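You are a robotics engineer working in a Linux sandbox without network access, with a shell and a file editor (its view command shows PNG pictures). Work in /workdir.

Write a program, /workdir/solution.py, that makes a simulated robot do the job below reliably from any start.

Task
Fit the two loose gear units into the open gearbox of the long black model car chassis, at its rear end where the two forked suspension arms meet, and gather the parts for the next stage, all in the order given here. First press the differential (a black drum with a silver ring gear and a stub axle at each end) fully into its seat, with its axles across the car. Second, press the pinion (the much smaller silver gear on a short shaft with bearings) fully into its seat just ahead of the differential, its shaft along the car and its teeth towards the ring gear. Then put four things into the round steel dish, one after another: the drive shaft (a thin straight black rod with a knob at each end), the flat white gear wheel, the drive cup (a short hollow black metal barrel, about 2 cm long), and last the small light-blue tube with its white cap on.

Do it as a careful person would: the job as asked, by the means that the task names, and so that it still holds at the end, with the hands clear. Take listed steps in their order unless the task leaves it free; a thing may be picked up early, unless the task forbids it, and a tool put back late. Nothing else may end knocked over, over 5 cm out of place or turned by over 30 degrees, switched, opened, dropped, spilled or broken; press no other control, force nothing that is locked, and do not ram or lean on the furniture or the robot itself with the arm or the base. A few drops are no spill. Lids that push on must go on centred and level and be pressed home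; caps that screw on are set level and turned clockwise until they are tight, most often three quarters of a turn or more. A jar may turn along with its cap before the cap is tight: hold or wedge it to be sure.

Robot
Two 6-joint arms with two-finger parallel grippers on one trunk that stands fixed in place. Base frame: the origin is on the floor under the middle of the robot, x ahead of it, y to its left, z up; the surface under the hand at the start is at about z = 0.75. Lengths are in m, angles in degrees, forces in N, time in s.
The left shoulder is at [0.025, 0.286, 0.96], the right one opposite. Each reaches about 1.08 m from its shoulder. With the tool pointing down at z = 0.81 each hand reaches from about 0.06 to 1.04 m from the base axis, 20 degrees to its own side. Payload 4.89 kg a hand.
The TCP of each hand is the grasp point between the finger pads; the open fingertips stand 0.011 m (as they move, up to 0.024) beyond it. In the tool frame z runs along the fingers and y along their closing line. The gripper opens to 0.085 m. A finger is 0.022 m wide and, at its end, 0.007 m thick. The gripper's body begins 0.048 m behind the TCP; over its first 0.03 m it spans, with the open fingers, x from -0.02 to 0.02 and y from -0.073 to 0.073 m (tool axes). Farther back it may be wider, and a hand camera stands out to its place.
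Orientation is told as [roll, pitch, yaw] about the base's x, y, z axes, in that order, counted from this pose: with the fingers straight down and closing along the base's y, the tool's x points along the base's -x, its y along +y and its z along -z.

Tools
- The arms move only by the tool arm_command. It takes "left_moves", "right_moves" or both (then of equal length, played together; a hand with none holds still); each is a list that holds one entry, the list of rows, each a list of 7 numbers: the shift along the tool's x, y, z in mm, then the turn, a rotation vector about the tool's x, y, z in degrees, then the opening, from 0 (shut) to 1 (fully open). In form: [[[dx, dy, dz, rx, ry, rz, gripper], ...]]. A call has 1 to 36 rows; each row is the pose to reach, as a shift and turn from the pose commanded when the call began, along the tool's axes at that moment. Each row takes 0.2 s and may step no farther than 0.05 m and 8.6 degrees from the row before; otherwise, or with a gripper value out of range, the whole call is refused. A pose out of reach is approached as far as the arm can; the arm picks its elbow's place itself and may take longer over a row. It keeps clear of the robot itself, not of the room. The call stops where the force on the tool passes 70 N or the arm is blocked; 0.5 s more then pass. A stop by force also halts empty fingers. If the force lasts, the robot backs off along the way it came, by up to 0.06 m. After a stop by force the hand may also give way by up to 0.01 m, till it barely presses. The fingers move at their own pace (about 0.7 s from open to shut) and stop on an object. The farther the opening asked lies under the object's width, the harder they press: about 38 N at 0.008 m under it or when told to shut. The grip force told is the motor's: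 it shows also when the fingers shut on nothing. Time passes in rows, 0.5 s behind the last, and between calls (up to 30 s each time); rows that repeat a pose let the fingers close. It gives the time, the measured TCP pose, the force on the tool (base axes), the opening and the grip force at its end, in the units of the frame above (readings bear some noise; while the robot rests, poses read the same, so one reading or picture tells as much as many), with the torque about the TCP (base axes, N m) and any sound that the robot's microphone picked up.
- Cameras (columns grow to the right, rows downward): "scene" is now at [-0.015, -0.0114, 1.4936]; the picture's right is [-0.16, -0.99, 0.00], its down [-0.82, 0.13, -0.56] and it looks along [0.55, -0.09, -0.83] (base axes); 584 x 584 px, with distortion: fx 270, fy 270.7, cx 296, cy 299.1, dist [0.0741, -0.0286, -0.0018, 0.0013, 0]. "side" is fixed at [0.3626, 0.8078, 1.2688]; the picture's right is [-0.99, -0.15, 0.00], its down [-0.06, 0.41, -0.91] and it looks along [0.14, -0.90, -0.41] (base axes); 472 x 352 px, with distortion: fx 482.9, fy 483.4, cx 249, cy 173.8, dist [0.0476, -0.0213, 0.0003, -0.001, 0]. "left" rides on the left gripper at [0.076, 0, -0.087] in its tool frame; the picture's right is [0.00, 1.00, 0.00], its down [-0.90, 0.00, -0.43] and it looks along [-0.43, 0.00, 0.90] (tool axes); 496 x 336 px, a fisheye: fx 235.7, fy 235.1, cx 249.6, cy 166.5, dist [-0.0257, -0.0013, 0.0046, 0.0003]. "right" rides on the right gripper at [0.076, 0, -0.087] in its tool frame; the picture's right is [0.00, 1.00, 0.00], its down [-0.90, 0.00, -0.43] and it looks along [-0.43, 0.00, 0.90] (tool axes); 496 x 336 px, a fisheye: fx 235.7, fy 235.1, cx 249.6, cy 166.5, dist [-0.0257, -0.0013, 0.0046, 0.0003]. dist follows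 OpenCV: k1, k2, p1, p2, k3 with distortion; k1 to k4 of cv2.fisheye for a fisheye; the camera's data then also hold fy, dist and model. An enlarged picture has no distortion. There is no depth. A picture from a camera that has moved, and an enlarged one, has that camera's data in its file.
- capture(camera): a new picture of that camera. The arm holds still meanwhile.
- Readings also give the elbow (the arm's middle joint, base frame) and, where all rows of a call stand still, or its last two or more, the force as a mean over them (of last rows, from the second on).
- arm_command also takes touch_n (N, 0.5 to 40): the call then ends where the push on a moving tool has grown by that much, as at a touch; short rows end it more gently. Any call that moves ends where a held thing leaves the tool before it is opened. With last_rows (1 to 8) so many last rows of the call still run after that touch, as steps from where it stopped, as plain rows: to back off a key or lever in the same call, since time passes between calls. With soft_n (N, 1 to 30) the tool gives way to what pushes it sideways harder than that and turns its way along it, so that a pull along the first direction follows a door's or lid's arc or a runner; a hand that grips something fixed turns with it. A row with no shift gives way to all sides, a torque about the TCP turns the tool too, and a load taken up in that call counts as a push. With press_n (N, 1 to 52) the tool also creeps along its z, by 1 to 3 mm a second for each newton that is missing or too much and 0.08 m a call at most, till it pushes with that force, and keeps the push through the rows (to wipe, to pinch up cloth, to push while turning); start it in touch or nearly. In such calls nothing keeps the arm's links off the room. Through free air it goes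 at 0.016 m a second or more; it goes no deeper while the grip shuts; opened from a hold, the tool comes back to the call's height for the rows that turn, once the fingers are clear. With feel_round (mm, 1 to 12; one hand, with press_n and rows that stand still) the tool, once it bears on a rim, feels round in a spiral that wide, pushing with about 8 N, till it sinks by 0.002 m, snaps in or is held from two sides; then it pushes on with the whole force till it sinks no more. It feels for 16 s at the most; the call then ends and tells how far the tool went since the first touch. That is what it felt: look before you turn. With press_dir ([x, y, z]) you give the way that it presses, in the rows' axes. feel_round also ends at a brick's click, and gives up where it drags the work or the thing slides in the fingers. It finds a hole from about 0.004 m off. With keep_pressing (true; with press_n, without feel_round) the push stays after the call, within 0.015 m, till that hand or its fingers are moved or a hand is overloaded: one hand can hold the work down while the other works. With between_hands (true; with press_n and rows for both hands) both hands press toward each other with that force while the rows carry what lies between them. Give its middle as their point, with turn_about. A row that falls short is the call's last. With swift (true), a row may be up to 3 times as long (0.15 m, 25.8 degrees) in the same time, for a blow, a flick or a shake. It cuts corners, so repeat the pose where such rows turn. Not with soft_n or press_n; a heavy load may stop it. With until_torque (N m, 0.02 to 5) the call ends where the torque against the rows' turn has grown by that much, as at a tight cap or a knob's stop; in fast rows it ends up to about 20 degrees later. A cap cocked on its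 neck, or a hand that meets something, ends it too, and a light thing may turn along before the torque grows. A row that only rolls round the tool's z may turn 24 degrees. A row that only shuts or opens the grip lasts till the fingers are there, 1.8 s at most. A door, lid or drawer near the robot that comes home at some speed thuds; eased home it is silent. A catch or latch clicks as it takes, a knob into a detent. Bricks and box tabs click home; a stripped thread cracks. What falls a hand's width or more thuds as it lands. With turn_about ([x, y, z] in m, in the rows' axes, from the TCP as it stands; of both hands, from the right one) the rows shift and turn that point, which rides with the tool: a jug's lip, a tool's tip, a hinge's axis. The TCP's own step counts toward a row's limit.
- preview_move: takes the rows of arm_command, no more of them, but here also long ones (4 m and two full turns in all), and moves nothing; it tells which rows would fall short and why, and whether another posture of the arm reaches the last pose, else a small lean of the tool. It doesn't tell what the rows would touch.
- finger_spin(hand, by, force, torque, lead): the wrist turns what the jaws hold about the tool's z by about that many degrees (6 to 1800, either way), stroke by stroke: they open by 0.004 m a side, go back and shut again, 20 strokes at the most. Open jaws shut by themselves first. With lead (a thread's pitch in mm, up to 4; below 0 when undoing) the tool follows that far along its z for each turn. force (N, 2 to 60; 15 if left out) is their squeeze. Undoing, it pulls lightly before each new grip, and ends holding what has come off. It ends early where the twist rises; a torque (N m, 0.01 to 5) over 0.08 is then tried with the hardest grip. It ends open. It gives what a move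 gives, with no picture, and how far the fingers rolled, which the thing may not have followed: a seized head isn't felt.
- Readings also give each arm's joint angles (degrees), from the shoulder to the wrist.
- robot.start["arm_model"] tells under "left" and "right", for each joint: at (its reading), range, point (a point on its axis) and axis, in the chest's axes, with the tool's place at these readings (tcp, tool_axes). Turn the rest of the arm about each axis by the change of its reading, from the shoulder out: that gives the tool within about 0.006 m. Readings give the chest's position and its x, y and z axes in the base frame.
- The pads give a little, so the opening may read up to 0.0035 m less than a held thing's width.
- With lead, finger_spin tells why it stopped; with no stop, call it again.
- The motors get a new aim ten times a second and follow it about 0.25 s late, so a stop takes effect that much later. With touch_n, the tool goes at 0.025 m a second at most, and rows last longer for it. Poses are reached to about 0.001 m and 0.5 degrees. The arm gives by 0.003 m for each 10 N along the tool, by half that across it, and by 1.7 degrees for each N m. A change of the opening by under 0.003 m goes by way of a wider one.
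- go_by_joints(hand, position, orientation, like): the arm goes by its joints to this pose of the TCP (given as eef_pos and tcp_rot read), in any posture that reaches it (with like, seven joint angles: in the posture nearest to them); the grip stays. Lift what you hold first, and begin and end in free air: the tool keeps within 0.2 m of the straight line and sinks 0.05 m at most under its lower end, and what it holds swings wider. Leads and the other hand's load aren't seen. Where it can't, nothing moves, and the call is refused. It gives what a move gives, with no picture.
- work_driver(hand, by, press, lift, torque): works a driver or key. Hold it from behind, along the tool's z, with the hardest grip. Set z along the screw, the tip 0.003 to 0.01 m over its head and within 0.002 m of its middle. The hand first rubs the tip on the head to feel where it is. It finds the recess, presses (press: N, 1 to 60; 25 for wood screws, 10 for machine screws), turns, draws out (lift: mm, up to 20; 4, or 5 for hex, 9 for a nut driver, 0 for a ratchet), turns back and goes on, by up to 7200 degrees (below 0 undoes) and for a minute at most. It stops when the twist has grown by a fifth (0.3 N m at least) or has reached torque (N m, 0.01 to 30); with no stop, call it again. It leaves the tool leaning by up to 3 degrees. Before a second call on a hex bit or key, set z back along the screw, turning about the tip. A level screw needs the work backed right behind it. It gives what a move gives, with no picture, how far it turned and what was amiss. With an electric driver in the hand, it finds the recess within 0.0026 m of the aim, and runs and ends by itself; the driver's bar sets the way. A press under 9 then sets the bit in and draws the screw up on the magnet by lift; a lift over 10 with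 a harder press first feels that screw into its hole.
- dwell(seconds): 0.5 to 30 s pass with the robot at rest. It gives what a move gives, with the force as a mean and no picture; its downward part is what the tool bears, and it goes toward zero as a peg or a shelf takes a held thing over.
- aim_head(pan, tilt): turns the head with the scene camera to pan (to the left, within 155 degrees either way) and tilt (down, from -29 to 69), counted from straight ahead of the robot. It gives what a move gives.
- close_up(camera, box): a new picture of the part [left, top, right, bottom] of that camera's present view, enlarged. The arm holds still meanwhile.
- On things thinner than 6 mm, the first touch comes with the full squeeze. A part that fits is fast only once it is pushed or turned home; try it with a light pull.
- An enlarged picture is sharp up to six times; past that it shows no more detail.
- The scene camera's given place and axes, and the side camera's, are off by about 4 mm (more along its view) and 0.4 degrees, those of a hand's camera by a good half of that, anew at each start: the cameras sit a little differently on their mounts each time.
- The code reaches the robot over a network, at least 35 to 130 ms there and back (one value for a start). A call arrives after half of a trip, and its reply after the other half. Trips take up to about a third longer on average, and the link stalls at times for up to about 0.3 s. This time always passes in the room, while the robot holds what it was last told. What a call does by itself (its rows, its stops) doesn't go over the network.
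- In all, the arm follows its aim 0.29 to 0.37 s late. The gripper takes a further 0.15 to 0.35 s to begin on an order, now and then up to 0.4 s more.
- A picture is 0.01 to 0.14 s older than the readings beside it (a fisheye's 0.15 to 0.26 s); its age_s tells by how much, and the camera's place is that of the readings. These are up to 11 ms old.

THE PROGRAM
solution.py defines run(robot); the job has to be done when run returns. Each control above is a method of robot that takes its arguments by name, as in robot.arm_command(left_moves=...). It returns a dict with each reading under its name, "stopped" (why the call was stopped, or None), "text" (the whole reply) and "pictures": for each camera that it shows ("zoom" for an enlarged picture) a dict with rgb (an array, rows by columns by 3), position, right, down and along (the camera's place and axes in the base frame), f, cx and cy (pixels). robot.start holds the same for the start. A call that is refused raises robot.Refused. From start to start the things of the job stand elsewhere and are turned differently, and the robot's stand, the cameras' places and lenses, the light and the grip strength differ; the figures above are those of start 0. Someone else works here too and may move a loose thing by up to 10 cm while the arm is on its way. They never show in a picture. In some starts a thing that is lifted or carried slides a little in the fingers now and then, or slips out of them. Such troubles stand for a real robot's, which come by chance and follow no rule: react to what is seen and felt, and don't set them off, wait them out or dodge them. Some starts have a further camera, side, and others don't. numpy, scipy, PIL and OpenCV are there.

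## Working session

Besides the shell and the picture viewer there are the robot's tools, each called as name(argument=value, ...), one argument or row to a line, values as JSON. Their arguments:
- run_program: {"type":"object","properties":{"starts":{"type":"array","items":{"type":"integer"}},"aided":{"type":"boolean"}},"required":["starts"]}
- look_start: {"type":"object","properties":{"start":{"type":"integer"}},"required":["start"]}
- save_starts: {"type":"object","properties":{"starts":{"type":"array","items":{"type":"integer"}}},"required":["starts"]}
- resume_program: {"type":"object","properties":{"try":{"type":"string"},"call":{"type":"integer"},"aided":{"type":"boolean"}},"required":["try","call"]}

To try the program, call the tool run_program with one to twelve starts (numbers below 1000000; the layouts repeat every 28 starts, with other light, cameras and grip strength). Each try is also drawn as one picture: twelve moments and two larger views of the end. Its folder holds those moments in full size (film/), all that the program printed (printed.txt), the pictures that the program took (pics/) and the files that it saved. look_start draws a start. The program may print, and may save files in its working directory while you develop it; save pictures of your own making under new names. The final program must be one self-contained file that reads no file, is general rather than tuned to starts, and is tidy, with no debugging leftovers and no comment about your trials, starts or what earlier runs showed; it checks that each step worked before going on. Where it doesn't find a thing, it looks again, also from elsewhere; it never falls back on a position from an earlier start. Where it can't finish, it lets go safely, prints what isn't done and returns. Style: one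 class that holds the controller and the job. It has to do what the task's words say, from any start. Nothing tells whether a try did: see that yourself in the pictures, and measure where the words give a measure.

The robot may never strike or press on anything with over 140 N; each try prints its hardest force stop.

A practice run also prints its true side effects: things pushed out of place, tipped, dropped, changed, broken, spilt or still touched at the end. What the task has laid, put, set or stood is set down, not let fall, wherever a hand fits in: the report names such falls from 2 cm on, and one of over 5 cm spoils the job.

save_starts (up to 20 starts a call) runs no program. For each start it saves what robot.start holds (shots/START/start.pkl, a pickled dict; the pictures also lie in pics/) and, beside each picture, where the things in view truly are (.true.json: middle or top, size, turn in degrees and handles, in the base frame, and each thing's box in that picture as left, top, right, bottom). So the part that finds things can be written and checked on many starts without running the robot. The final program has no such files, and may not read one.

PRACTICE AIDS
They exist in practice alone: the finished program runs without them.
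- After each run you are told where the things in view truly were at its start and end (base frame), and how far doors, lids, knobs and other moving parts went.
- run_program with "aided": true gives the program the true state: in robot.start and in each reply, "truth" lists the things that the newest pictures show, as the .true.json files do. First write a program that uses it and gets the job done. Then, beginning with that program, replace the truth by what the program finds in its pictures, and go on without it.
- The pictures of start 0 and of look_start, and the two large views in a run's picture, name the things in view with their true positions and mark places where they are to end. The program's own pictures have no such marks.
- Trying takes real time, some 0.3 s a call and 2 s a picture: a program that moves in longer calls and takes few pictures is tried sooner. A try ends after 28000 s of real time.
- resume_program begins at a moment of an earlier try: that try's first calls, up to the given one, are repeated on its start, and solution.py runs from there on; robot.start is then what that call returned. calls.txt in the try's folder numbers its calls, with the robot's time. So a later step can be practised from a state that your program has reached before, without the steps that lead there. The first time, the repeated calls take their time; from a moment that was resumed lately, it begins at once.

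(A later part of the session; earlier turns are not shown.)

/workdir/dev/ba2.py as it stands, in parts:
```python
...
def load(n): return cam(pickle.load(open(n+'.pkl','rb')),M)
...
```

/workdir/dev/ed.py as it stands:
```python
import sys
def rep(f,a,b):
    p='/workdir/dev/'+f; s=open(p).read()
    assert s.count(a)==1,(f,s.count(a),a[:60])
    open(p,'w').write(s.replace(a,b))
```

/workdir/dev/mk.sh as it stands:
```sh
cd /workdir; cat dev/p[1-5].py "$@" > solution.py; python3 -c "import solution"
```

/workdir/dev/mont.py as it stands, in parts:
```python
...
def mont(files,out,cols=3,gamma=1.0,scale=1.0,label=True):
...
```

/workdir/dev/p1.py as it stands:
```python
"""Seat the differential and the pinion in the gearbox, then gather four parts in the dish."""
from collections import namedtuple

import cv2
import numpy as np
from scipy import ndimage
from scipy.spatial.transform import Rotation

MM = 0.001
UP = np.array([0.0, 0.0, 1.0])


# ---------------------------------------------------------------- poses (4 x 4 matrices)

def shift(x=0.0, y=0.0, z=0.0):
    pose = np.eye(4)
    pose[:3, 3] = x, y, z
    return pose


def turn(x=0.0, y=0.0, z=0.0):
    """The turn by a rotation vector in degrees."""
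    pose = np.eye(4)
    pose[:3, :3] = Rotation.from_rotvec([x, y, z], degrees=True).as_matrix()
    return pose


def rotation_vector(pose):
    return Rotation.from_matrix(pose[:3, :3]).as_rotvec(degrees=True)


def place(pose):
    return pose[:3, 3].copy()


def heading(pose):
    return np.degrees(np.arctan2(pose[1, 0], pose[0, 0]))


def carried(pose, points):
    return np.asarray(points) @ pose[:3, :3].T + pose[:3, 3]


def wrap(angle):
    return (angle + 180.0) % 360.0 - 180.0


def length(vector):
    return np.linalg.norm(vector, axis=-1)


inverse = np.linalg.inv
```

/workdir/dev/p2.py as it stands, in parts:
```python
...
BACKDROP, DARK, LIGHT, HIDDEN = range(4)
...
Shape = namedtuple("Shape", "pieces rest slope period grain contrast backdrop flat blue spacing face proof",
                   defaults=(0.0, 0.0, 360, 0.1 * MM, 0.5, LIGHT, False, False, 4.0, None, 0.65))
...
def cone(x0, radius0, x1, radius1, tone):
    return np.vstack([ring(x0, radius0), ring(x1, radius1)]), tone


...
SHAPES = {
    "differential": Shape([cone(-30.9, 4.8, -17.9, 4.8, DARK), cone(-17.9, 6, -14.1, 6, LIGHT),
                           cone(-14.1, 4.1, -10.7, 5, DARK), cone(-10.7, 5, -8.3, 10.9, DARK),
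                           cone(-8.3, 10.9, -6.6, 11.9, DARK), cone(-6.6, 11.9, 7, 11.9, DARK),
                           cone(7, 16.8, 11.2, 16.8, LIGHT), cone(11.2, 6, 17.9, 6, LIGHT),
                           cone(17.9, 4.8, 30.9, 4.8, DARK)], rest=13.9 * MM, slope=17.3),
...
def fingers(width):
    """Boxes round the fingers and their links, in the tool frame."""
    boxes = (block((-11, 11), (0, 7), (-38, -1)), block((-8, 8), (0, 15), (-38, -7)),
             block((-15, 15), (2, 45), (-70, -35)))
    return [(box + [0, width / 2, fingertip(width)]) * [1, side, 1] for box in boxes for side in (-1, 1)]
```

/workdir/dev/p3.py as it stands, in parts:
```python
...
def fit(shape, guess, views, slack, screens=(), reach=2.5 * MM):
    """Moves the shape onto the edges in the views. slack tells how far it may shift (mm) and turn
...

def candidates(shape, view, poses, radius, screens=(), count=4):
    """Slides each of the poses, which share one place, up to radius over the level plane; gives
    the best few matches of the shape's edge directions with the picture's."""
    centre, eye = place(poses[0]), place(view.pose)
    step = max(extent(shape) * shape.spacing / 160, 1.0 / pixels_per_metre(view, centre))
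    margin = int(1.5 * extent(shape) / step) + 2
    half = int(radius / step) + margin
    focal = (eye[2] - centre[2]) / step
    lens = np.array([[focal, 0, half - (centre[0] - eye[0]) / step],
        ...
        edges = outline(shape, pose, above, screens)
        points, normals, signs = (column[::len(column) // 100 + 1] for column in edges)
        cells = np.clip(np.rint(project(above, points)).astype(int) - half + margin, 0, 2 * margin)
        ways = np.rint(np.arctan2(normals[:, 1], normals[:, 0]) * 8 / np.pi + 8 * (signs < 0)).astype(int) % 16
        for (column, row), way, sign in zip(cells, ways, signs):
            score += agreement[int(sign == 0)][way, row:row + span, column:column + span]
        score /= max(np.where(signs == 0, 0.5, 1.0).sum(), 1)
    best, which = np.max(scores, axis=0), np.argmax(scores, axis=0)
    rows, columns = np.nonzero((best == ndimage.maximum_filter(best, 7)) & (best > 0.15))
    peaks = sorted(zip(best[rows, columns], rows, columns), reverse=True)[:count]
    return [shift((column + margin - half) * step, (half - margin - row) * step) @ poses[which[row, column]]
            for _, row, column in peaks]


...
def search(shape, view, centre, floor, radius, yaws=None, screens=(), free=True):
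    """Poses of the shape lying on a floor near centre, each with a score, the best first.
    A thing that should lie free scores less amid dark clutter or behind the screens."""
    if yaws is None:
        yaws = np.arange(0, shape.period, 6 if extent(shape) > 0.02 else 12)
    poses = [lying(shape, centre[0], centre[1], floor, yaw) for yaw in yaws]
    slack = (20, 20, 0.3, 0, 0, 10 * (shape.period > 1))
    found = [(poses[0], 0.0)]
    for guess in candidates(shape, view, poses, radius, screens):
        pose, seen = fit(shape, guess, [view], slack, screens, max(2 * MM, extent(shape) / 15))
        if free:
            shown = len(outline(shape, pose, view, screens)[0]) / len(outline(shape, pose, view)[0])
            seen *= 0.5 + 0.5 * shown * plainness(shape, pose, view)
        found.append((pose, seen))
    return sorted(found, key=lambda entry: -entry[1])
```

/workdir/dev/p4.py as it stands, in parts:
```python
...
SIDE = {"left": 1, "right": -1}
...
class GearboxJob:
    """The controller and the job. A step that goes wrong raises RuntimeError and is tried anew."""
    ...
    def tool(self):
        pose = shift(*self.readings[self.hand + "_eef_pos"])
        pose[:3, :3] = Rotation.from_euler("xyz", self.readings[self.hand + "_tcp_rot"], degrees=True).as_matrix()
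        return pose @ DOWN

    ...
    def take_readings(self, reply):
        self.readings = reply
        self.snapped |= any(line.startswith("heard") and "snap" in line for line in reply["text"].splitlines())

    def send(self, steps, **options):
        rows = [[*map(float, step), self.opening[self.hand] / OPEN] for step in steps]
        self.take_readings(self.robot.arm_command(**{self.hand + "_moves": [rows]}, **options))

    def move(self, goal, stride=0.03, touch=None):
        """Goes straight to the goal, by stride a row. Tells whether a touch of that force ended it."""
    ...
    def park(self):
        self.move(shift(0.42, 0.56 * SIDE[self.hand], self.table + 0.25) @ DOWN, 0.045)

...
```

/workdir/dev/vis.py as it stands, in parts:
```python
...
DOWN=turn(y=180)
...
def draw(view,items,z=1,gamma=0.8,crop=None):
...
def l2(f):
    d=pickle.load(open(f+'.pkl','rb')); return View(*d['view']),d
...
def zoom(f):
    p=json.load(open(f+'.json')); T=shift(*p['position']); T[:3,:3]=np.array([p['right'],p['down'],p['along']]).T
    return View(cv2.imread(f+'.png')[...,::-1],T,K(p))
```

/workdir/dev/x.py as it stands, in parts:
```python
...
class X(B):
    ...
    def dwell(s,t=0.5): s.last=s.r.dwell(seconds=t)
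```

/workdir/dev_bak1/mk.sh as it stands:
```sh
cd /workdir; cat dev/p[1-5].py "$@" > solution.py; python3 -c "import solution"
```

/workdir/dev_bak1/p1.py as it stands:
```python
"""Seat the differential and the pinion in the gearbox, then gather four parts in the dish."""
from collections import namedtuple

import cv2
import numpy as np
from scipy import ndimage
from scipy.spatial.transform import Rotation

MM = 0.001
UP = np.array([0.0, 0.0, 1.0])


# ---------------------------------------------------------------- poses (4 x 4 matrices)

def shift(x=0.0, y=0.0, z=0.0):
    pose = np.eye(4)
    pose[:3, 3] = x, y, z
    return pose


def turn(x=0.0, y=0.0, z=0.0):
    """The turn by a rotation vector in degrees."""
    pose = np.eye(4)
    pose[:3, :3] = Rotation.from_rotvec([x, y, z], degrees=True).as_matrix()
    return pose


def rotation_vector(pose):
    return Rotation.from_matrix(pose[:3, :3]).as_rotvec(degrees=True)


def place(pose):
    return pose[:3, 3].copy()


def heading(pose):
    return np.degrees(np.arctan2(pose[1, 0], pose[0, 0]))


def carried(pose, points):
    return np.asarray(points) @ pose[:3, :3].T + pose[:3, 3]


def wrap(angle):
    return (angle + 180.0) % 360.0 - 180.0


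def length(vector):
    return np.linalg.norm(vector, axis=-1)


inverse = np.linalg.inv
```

View /workdir/v/a.png

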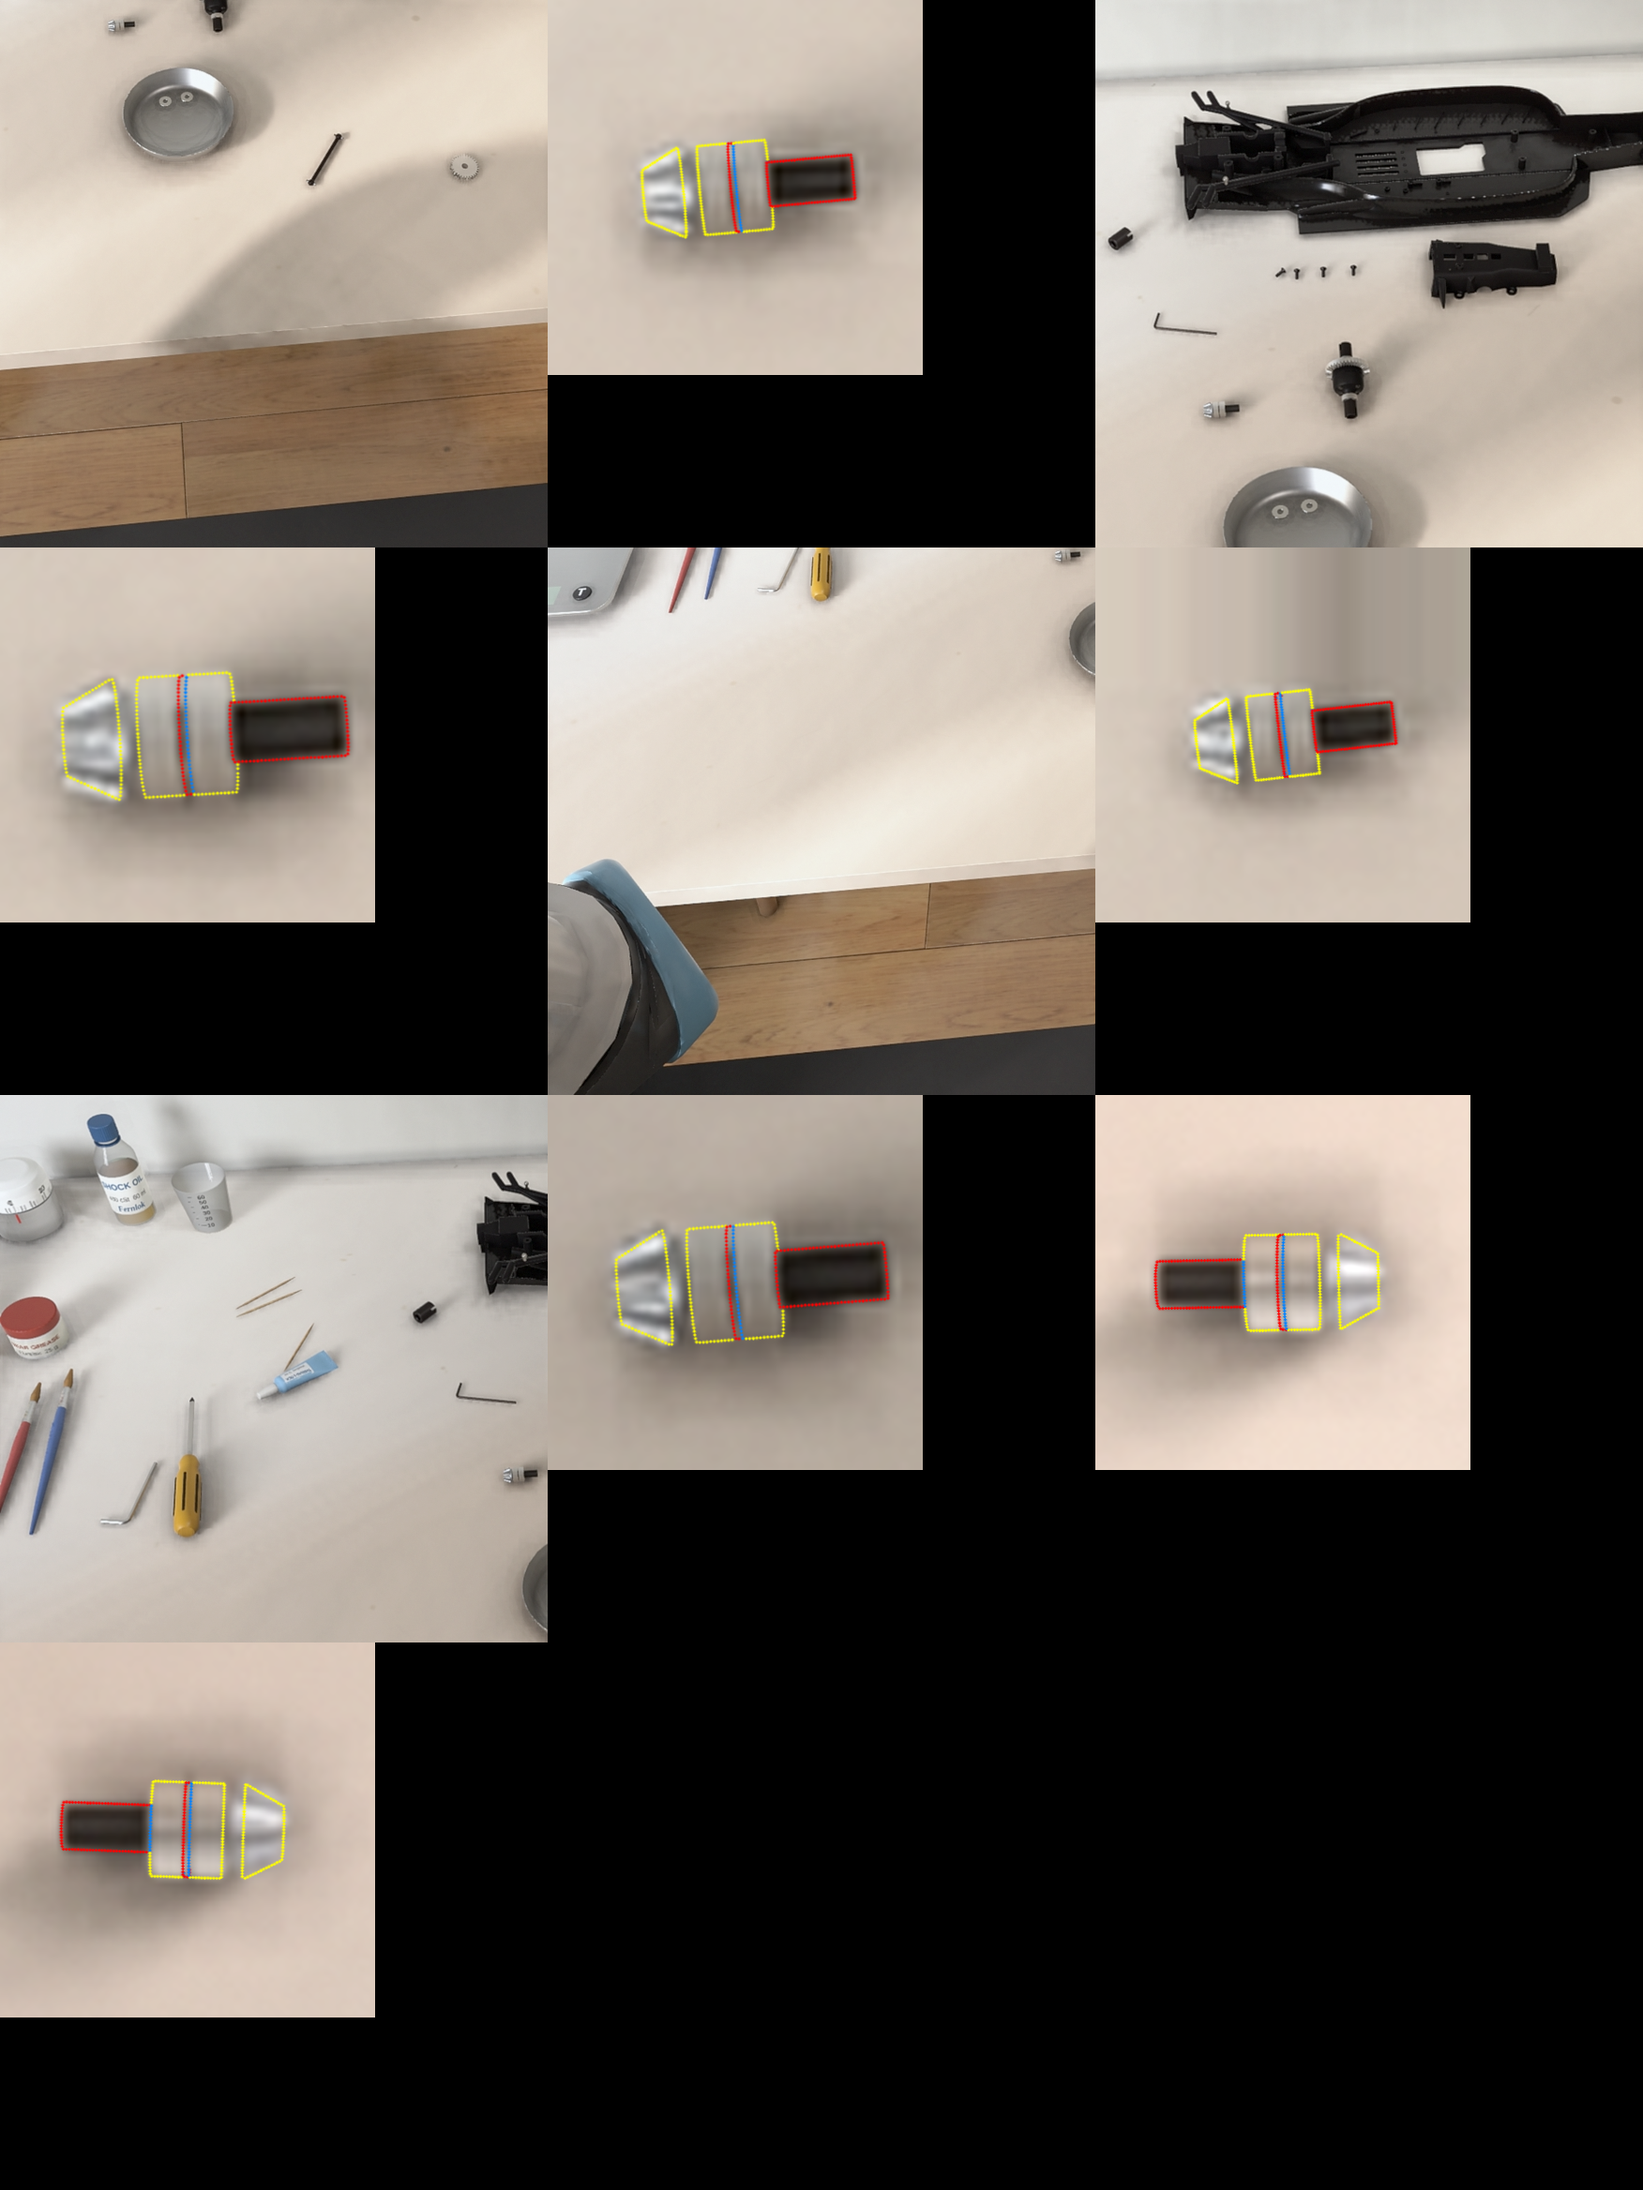

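```bash
cd /workdir; cat > /tmp/e2.py <<'E'
exec(open('/workdir/dev/ed.py').read())
rep('p3.py','def candidates(shape, view, poses, radius, screens=(), count=4):','def candidates(shape, view, poses, radius, screens, free, count=6):')
rep('p3.py','''    rows, columns = np.nonzero((best ==''','''    if free:
        dark = image < np.nanpercentile(image, 75) - 1.0
        best *= 1 - ndimage.uniform_filter(0.7 * dark, 2 * margin)[margin:-margin, margin:-margin]
    rows, columns = np.nonzero((best ==''')
rep('p3.py','candidates(shape, view, poses, radius, screens):','candidates(shape, view, poses, radius, screens, free):')
E
python3 /tmp/e2.py; cat > dev/ev.py <<'E'
# usage: ev.py <names,comma> <glob> [kinds]
exec(open('dev/vis.py').read())
import re,os
TN={'differential':'differential','pinion':'pinion in its bearings','drive shaft':'drive shaft','white gear':'spur gear','drive cup':'drive cup','tube':'thread lock tube','dish':'steel parts dish'}
def truth0(s):
    T={}
    for f in glob.glob(f'shots/{s%28}/pics/*.true.json'):
        for t in json.load(open(f))['things']: T[t['name']]=np.array(t['centre'])
    c=T['drive cup']; T['differential']=c+[-.19,-.182,.008]; T['pinion in its bearings']=c+[-.204,-.082,0]
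    o={k:T[v] for k,v in TN.items()}; o['chassis']=c+[.0887,-.117,0]
    if s%28==26: o['chassis']=np.array([.893,-.008,.75])
    return o
def looks(run):
    name=None
    for l in open(run+'/log.txt'):
        m=re.match(r'\s*[\d.]+ (find|pick|insert) ([a-z ]+?) (-?[\d.]+ )?(left|right)$',l)
        if m: name=m.group(2)
        m=re.match(r'\s*[\d.]+   look (v\d+) (\w+)',l)
        if m: yield m.group(1),m.group(2),name
def screens_of(d):
    b=fingers(d['w'])
    return [carried(d['tool'],x) for x in b]
def main():
    if os.environ.get('PATCH'): exec(open(os.environ['PATCH']).read(),globals())
    runs=sorted(r for g in sys.argv[2].split(',') for r in glob.glob('runs/'+g+'*')); kinds=sys.argv[3] if len(sys.argv)>3 else 'hwt'
    for name in [n for n in SHAPES for a in sys.argv[1].split(',') if a in n or a=='all']:
        sh=SHAPES[name]; R={'h':[],'w':[],'t':[]}
        for run in runs:
            s=int(run.split('start')[1]); t=truth0(s)[name]
            if 'h' in kinds:
                Z=[f[:-5] for f in sorted(glob.glob(run+'/pics/*zoom.json')) if json.load(open(f))['position'][2]>1.4][1:7]
                r=[x for f,c in zip(Z,[(x, y) for y in (-0.07, -0.4, 0.26) for x in (0.38, 0.8)]) for x in search(sh,zoom(f),c,.75,.26)]
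                near=[length(place(p)[:2]-t[:2])<(.017 if name!='chassis' else .03) for p,_ in r]
                far=[length(place(p)[:2]-t[:2])>.035 for p,_ in r]
                R['h'].append(f"{max([0]+[x[1] for x,n in zip(r,near) if n])*100:.0f}/{max([0]+[x[1] for x,n in zip(r,far) if n])*100:.0f}")
            for k,fn,n in looks(run):
                if n!=name: continue
                v,d=l2(f'{run}/{k}'); tt=d['truth'].get(TN[name])
                tc=np.array(tt['centre']) if tt else t
                if 'dish' in d['where'] and length(tc[:2]-place(d['where']['dish'])[:2])<.045: continue
                if fn=='find' and 'w' in kinds and length(place(d['tool'])[:2]-tc[:2])<.1:
                    r=search(sh,v,place(d['tool']),d['table'],.11,screens=screens_of(d)); near=[length(place(p)[:2]-tc[:2])<.006 for p,_ in r]
                    R['w'].append(f"{max([0]+[x[1] for x,n in zip(r,near) if n])*100:.0f}/{max([0]+[x[1] for x,n in zip(r,near) if not n])*100:.0f}")
                if fn=='pick' and 't' in kinds:
                    p,sc=fit(sh,d['where'][name],[v],(5,5,.3,0,0,5*(sh.period>1)),screens_of(d)); R['t'].append(f"{sc*100:.0f}({length(place(p)[:2]-tc[:2])*1000:.1f})")
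        for k in kinds: print(name,k,' '.join(R[k]),flush=True)
if __name__=='__main__': main()
E
cat > /tmp/pa.py <<'E'
SHAPES['pinion']=Shape([cone(-15.1, 2.85, -4.3, 2.85, DARK), cone(-4.3, 5.75, 4.3, 5.75, LIGHT),cone(6.9, 5.8, 11.6, 3.3, LIGHT)], rest=5.5 * MM)
E
(time python3 dev/ev.py all 012,014) 2>&1 | grep -v '^$\|user\|sys' & PATCH=/tmp/pa.py python3 dev/ev.py pinion 012,014 > /tmp/o2; wait; cat /tmp/o2
```

```text
differential h 95/42 95/42 90/45 95/43 93/40
differential w 89/31 90/28 92/31 88/25 86/33
differential t 88(0.2) 78(1.0) 83(0.4) 86(0.4) 86(0.4)
pinion h 83/54 84/57 84/55 77/55 92/44
pinion w 87/48 91/48 64/38 69/45 82/46 81/45 84/48
pinion t 94(0.1) 93(0.2) 93(0.4) 94(0.1) 92(0.0) 92(0.1)
drive shaft h 100/76 100/67 100/77 99/81 100/74
drive shaft w 100/32 100/34 100/2 99/25 100/2
drive shaft t 100(0.1) 99(0.2) 99(0.1) 100(0.2) 99(0.2)
white gear h 100/64 93/66 100/64 100/64 99/61
white gear w 99/26 97/21 99/19 99/36 100/42
white gear t 100(0.3) 93(0.4) 100(0.3) 100(0.3) 100(0.2)
drive cup h 99/66 100/68 99/65 99/66 100/57
drive cup w 100/59 100/59 100/59 97/56 100/59
drive cup t 100(0.7) 100(0.6) 99(0.7) 98(0.4) 100(0.6)
tube h 74/58 72/66 76/58 72/53 85/57
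tube w 100/65 99/64 100/67 100/64 100/66
tube t 100(1.0) 99(0.9) 100(0.6) 100(1.1) 100(0.9)
dish h 94/43 83/46 86/42 86/44 83/47
dish w 99/39 99/50 99/29 99/37 97/31 100/36 99/38 98/37 97/51 100/34 100/39 99/43 99/37 99/42 82/46 81/35 91/31 93/29 91/42 81/50 97/28 95/29 92/38 92/46 86/38 84/32
dish t 
chassis h 53/33 68/33 58/35 55/30 55/36
chassis w 
chassis t 
real	3m48.073s
pinion h 85/68 90/59 87/71 86/67 93/64
pinion w 88/68 87/68 82/55 87/67 87/67 86/65 92/69
pinion t 96(0.1) 96(0.2) 95(0.4) 94(0.2) 94(0.2) 96(0.0)
```

```bash
cd /workdir; for s in 8 3 26; do echo == $s; grep 'believed\|!\|look.*find truth' runs/014_start$s/log.txt | awk '/believed|!/{print; p=1; next} p&&/find/{print;p=0}' | cut -c1-140 | sed 's/  */ /g'; done
```

```text
== 8
 67.2 look v07 insert truth [0.841, -0.085, 0.807] -179.0 1 believed [841. -84.9 806.4] h1.1 p-0.1
 86.3 ! [835.5 -87. 806. ] F [0.0, -0.6, 1.1] w 0.0238 ['touch']
 101.6 ! [833.9 -83.1 817.8] F [1.2, 0.0, 1.2] w 0.0001 ['heard: snap', 'touch']
 120.6 look v10 find truth [0.55, -0.05, 0.756] 180.0 0
 148.8 look v12 insert truth [0.843, -0.096, 0.81] -179.0 1 believed [843.5 -95.8 810.3] h90.9 p0.1
 166.4 ! [ 842.1 -116.5 806.1] F [0.6, -0.7, 0.9] w 0.0112 ['touch']
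 180.7 ! [ 841.9 -117.6 811.5] F [0.3, 0.0, 1.3] w 0.0 ['heard: snap', 'touch']
 191.1 look v13 find truth [0.419, -0.193, 0.753] 128.0 0
 215.1 look v16 gather truth [0.45, -0.017, 0.785] 180.0 0 believed [450.4 -17. 784.9] h-0.1 p0.3
 221.2 ! [445.3 -26. 779. ] F [0.4, -0.1, 0.4] w 0.0037 ['touch']
 229.3 look v17 find truth [0.445, -0.026, 0.757] 180.0 1
 255.6 look v21 gather truth [0.449, 0.014, 0.786] 66.0 0 believed [449.3 14. 788.2] h90.3 p0.1
 261.4 ! [450.5 11.9 780. ] F [-0.7, 1.2, -0.3] w 0.026 ['touch']
 272.5 look v22 find truth [0.45, 0.009, 0.757] 66.0 3
 312.4 look v26 gather truth [0.452, -0.032, 0.788] 2.0 89 believed [452. -32.4 787.4] h-89.8 p0.3
 318.0 ! [450.3 -33.9 784.5] F [0.2, 0.5, 0.7] w 0.0124 ['touch']
 328.9 look v27 find truth [0.45, -0.033, 0.763] -29.0 109
 367.6 look v31 gather truth [0.452, -0.008, 0.789] -94.0 85 believed [453.1 -7.6 788.6] h-0.2 p3.9
 373.7 ! [457.2 -6.9 790. ] F [0.2, 0.2, 1.2] w 0.017 ['touch']
 382.1 look v32 find truth [0.45, -0.012, 0.76] -94.0 86
== 3
 54.6 look v07 insert truth [0.893, -0.034, 0.808] -179.0 0 believed [892.8 -34.3 807.5] h0.8 p0.2
 67.1 ! [885.2 -34.5 806. ] F [0.9, -0.8, 0.8] w 0.0241 ['touch']
 80.7 ! [883.8 -33.9 817.9] F [-0.5, 0.5, 0.4] w 0.0 ['heard: snap', 'touch']
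 99.7 look v10 find truth [0.6, 0.0, 0.756] -180.0 0
 123.5 look v12 insert truth [0.889, -0.046, 0.811] -179.0 0 believed [889.6 -46.4 810.5] h90.7 p0.0
 136.6 ! [893.6 -67.7 806.2] F [0.1, 0.4, -0.1] w 0.011 ['touch']
 152.4 ! [892.5 -66.4 811.1] F [2.4, 1.6, 8.0] w 0.0 ['heard: snap']
 162.7 look v13 find truth [0.518, -0.308, 0.753] 30.0 0
 175.0 ! [ 518. -307.7 774.2] F [-0.5, -0.6, 1.1] w 0.0202 ['touch']
 189.9 look v16 gather truth [0.436, -0.092, 0.787] 0.0 1 believed [436.5 -92.4 786. ] h-0.1 p-0.0
 195.9 ! [436.1 -93.5 778.4] F [0.8, -0.5, 0.0] w 0.0033 ['touch']
 204.0 look v17 find truth [0.437, -0.095, 0.757] 0.0 28
 231.6 look v21 gather truth [0.436, -0.067, 0.786] 44.0 0 believed [435.7 -67.3 788.4] h89.9 p-0.3
 238.8 ! [437.6 -67.3 778.2] F [0.2, -0.6, 0.0] w 0.0243 ['touch']
 249.8 look v22 find truth [0.439, -0.067, 0.756] 45.0 0
 288.7 look v26 gather truth [0.438, -0.113, 0.789] -5.0 93 believed [ 438.3 -112.6 788.1] h-89.9 p0.2
 294.3 ! [ 437.5 -109.8 779.8] F [1.0, 0.2, 0.0] w 0.0122 ['touch']
 305.4 look v27 find truth [0.437, -0.109, 0.761] 11.0 84
 343.8 look v31 gather truth [0.437, -0.086, 0.789] -92.0 86 believed [437.3 -86.4 788.8] h0.1 p3.9
 349.1 ! [444. -84.5 786. ] F [-0.3, -0.5, 0.8] w 0.0164 ['touch']
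 357.7 look v32 find truth [0.437, -0.086, 0.76] -92.0 86
== 26
 69.4 look v07 insert truth [0.889, -0.004, 0.809] 177.0 0 believed [889. -4.2 808.4] h-3.2 p0.3
 84.1 ! [881.1 -7.3 806.7] F [1.2, 0.5, 1.0] w 0.024 ['touch']
 98.6 ! [880.7 -6.7 817.8] F [-0.3, -0.6, 1.7] w 0.0 ['heard: snap', 'touch']
 118.1 look v10 find truth [0.55, 0.05, 0.756] 180.0 0
 144.9 look v12 insert truth [0.889, -0.017, 0.808] 177.0 1 believed [889.4 -17. 807.5] h86.4 p0.2
 156.1 ! [887.6 -39.8 806.1] F [0.4, -0.8, 1.9] w 0.0115 ['touch']
 170.9 ! [887.5 -38.9 811.3] F [-0.4, -0.1, 0.8] w 0.0 ['heard: snap', 'touch']
 181.8 look v13 find truth [0.45, -0.093, 0.753] 38.0 0
 204.1 look v16 gather truth [0.392, 0.064, 0.785] 0.0 1 believed [392.1 63.6 784.9] h-0.4 p-0.0
 210.1 ! [391.7 60. 779. ] F [0.7, -0.8, 0.5] w 0.0037 ['touch']
 218.9 look v17 find truth [0.392, 0.06, 0.758] 0.0 2
 247.4 look v21 gather truth [0.392, 0.093, 0.785] -91.0 0 believed [391.8 92.4 787.2] h89.8 p-0.2
 253.4 ! [393.2 92.7 778.4] F [0.0, 0.7, 0.1] w 0.0243 ['touch']
 265.0 look v22 find truth [0.393, 0.092, 0.756] -91.0 0
 305.9 look v26 gather truth [0.39, 0.047, 0.789] 0.0 90 believed [390.3 47.1 788.3] h-89.9 p-0.1
 313.2 ! [392.5 47.5 780.2] F [0.4, -0.4, 0.2] w 0.0124 ['touch']
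 324.1 look v27 find truth [0.392, 0.047, 0.76] -1.0 90
 363.1 look v31 gather truth [0.392, 0.074, 0.791] -93.0 85 believed [392.6 74.2 791.1] h0.2 p4.1
 368.4 ! [397.7 74.7 785.6] F [-0.5, 1.0, 0.2] w 0.0167 ['touch']
 377.6 look v32 find truth [0.39, 0.072, 0.76] -91.0 86
```

```bash
cd /workdir; awk '($1>50 && $1<104)||($1>205 && $1<225)' runs/014_start8/log.txt | cut -c1-150; grep -n . runs/014_start8/calls.txt | awk -F' ' '{print}' | sed -n '45,52p' | cut -c1-260
```

```text
  56.2     settle [ 551.  -149.5  780.8] h179.7 p-17.4 w 0.0438 miss [0.7 0.5 0.3]
  58.1     set_jaws [ 551.  -149.5  780.9] h179.7 p-17.4 w 0.0238
  60.2 insert differential right
  67.2   look v07 insert truth [0.841, -0.085, 0.807] -179.0 1 believed [841.  -84.9 806.4] h1.1 p-0.1
  67.2     fit [842.7 -84.9 781.5] h0.7 p0.0 d [-0.  0. -0.] 1.00
  67.2     fit [-7.2 -0.  19.8] h-179.8 p0.8 d [ 0.5 -0.  -0.7] 0.66
  67.2     fit [-7.1 -0.  19.8] h-179.8 p0.8 d [ 0.5 -0.  -0.8] 0.68
  67.2     fit [-7.2 -0.  19.9] h-179.8 p0.7 d [ 0.4 -0.  -0.6] 0.64
  78.1     settle [833.9 -85.1 819.9] h-179.3 p-1.2 w 0.0238 miss [ 0.2 -0.1 -0. ]
  82.5     settle [834.3 -85.1 811.4] h-179.3 p-0.7 w 0.0238 miss [-0.2 -0.2 -0.5]
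  86.3     ! [835.5 -87.  806. ] F [0.0, -0.6, 1.1] w 0.0238 ['touch']
  86.3 let_go 0.007 right
  88.0     set_jaws [835.5 -87.  806. ] h-179.3 p-0.7 w 0.0313
  90.3 press differential right
  92.2     set_jaws [834.6 -86.9 836.6] h-179.3 p-0.7 w 0.0001
  95.2     settle [832.7 -85.5 826.2] h-179.3 p-0.2 w 0.0001 miss [ 0.4 -0.5  0.1]
 101.6     ! [833.9 -83.1 817.8] F [1.2, 0.0, 1.2] w 0.0001 ['heard: snap', 'touch']
 103.7 seat pinion right
 103.7 spot pinion right
 103.7     search [556.7 -60.4 755.3] h88.7 p0.0 [0.82, 0.48]
 103.7     search [556.8 -60.4 755.3] h88.6 p0.0 [0.91, 0.32]
 103.7 find_gearbox right
 207.3     settle [ 419.  -193.2  775. ] h128.3 p-0.1 w 0.0202 miss [-0.1  0.  -0.1]
 209.0     set_jaws [ 418.9 -193.2  774.9] h128.3 p-0.1 w 0.0037
 215.1   look v16 gather truth [0.45, -0.017, 0.785] 180.0 0 believed [450.4 -17.  784.9] h-0.1 p0.3
 215.1     search [443.9 -16.6 770.9] h0.0 p0.0 [0.68, 0.44]
 216.7     settle [443.9 -26.1 802.7] h179.9 p0.1 w 0.0037 miss [-0.  -0.5  0.1]
 216.7 set_down right
 221.2     ! [445.3 -26.  779. ] F [0.4, -0.1, 0.4] w 0.0037 ['touch']
 221.2 let_go right
 222.5     set_jaws [445.2 -26.1 778.9] h179.9 p0.1 w 0.0082
 224.6 find drive shaft right
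45:45 67.3 s close_up
46:46 68.7 s arm_command
47:47 70.2 s arm_command
48:48 71.5 s arm_command
49:49 72.8 s arm_command
50:50 74.2 s arm_command
51:51 75.5 s arm_command
52:52 76.8 s arm_command
```

```bash
cd /workdir; cat > dev/e_noise.py <<'E'

import pickle
def run(robot):
    J=GearboxJob(robot)
    for J.hand in SIDE: J.park()
    J.hand='right'
    J.move(shift(.84,-.08,.9)@DOWN)
    out={}
    for nm,(n,d,st,touch) in {'1x1+2':(1,1,2,0),'1x1':(1,1,0,0),'1x.2':(1,.2,0,0),'1x3t':(1,3,0,1),'3x1t':(3,1,0,1),'6x.5+2t':(6,.5,2,1),'18x.5t':(18,.5,0,1),'0+3':(0,0,3,0),'1x1+10':(1,1,10,0)}.items():
        E=[]
        for k in range(16):
            s=1 if k//4%2 else -1
            a=J.tool(); rows=[[0,0,s*d*(i+1),0,0,0] for i in range(n)]+[[0,0,s*d*n,0,0,0]]*st
            J.send(rows,**({'touch_n':2} if touch else {})); b=J.tool()
            if k<4: J.take_readings(robot.dwell(seconds=.5))
            e=inverse(a@shift(z=s*d*n*MM))@b
            E.append([*place(e)/MM,*rotation_vector(e),length(place(J.tool())-place(b))/MM])
        out[nm]=np.array(E)
    pickle.dump(out,open('noise.pkl','wb'))
E
sh dev/mk.sh dev/e_noise.py; cat > dev/t14.py <<'E'
exec(open('dev/vis.py').read())
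ims=[]
for run,k in (('014_start8','13'),('014_start8','16'),('014_start8','21'),('014_start26','16'),('014_start22','28'),('012_start0','31')):
    v,d=l2(f'runs/{run}/v{k}'); t=d['truth']['steel parts dish']['centre']; T=shift(t[0],t[1],.771)
    ims.append(draw(v,[(SHAPES['dish']._replace(spacing=25),T)],1.5,crop=(place(T),460)))
mont(ims,'v/a.png',3)
E
python3 dev/t14.py
```

```text
(no output)
```

run_program(
  starts=[8],
  aided=true,
)

```text
start 8: the program ran to its end; ended at 307 s after 183 calls; force stops 0; side effects: none; picture: runs/015_start8/film.png
truly, at the start (base frame, m): model car chassis middle [0.843, -0.271, 0.766], turned -179.0 degrees; drive shaft middle [0.419, -0.193, 0.753], turned 128.0 degrees; steel parts dish middle [0.451, -0.01, 0.76], turned -23.0 degrees; spur gear middle [0.261, -0.242, 0.752], turned -12.0 degrees; drive cup middle [0.754, 0.032, 0.756], turned 47.0 degrees; thread lock tube middle [0.679, 0.138, 0.756], turned 39.0 degrees; white cap middle [0.66, 0.161, 0.758], turned 39.0 degrees; small screwdriver middle [0.585, 0.214, 0.758], turned 7.0 degrees; 3 mm silver hex key middle [0.562, 0.259, 0.751], turned -10.0 degrees; art brush middle [0.615, 0.33, 0.755], turned 2.0 degrees; cocktail stick middle [0.723, 0.142, 0.751], turned -18.0 degrees; grease pot lid middle [0.75, 0.37, 0.779], turned -80.0 degrees; art brush middle [0.6, 0.358, 0.755], turned -1.0 degrees; cocktail stick middle [0.785, 0.175, 0.751], turned -59.0 degrees; cocktail stick middle [0.8, 0.18, 0.751], turned -50.0 degrees; model rear wing middle [0.69, -0.5, 0.781], turned -6.0 degrees
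truly, at the end (base frame, m): model car chassis middle [0.843, -0.271, 0.766], turned -179.0 degrees; drive shaft middle [0.419, -0.193, 0.753], turned 128.0 degrees; steel parts dish middle [0.451, -0.01, 0.76], turned -23.0 degrees; spur gear middle [0.261, -0.242, 0.752], turned -12.0 degrees; drive cup middle [0.754, 0.032, 0.756], turned 47.0 degrees; thread lock tube middle [0.679, 0.138, 0.756], turned 39.0 degrees; right suspension arm middle [0.792, -0.081, 0.779], turned to -0.0 degrees (shut 0.0, open 22.0); left suspension arm middle [0.888, -0.081, 0.777], turned to -0.0 degrees (shut 0.0, open 22.0); black screw middle [0.703, -0.103, 0.752], turned 130.0 degrees; black screw middle [0.7, -0.117, 0.752], turned 176.0 degrees; black screw middle [0.7, -0.14, 0.752], turned 176.0 degrees; black screw middle [0.7, -0.165, 0.752], turned 176.0 degrees; 2 mm black hex key middle [0.65, -0.025, 0.751], turned -102.0 degrees; instruction sheet middle [0.335, 0.6, 0.75], its own corners [[0.223, 0.663, 0.75], [0.238, 0.515, 0.75], [0.447, 0.537, 0.75], [0.432, 0.684, 0.75]], 100% lying open; parts scale tare button middle [0.529, 0.445, 0.769], slid to -0.0 (shut 0.0, open 0.002); gearbox cover middle [0.688, -0.282, 0.761], turned 176.0 degrees
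truly, parts that move: parts scale tare button slides from 0 (shut) to 2 (open) mm: -0 at the start, -0 to -0 on the way, -0 at the end; crown gear turns from 0 (shut) to 360 (open) degrees: -0 at the start, -0 to -0 on the way, -0 at the end; tester switch slides from 0 (shut) to 10 (open) mm: 0 at the start, 0 to 0 on the way, 0 at the end; shock absorber rod slides from 0 (shut) to 11 (open) mm: -0 at the start, -0 to -0 on the way, -0 at the end; right suspension arm turns from 0 (shut) to 22 (open) degrees: -0 at the start, -0 to -0 on the way, -0 at the end; left suspension arm turns from 0 (shut) to 22 (open) degrees: -0 at the start, -0 to -0 on the way, -0 at the end
```

```bash
cd /workdir; python3 -c "
import pickle,numpy as np
np.set_printoptions(precision=2,suppress=True,linewidth=200)
o=pickle.load(open('runs/015_start8/noise.pkl','rb'))
for k,E in o.items(): print(f'{k:9}',np.sqrt((E**2).mean(0)),'lag1',np.round([np.corrcoef(E[1:,i],E[:-1,i])[0,1] for i in range(3)],2))
"
```

```text
1x1+2     [0.47 0.34 0.5  0.   0.   0.   0.04] lag1 [-0.37  0.17 -0.52]
1x1       [0.38 0.52 0.42 0.   0.06 0.   0.11] lag1 [-0.52 -0.02 -0.47]
1x.2      [0.45 0.56 0.62 0.   0.06 0.   0.07] lag1 [-0.03 -0.11 -0.51]
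1x3t      [0.65 0.4  0.44 0.   0.07 0.   0.07] lag1 [-0.49 -0.33 -0.35]
3x1t      [0.54 0.61 0.64 0.   0.07 0.   0.08] lag1 [-0.03 -0.6  -0.36]
6x.5+2t   [0.6  0.59 0.53 0.   0.   0.   0.04] lag1 [-0.5  -0.58 -0.56]
18x.5t    [0.64 0.8  0.64 0.   0.02 0.   0.06] lag1 [-0.58 -0.8  -0.35]
0+3       [0.04 0.   0.06 0.   0.   0.   0.06] lag1 [-0.36 -0.35 -0.35]
1x1+10    [0.25 0.24 0.63 0.   0.   0.   0.04] lag1 [-0.09  0.4  -0.58]
```

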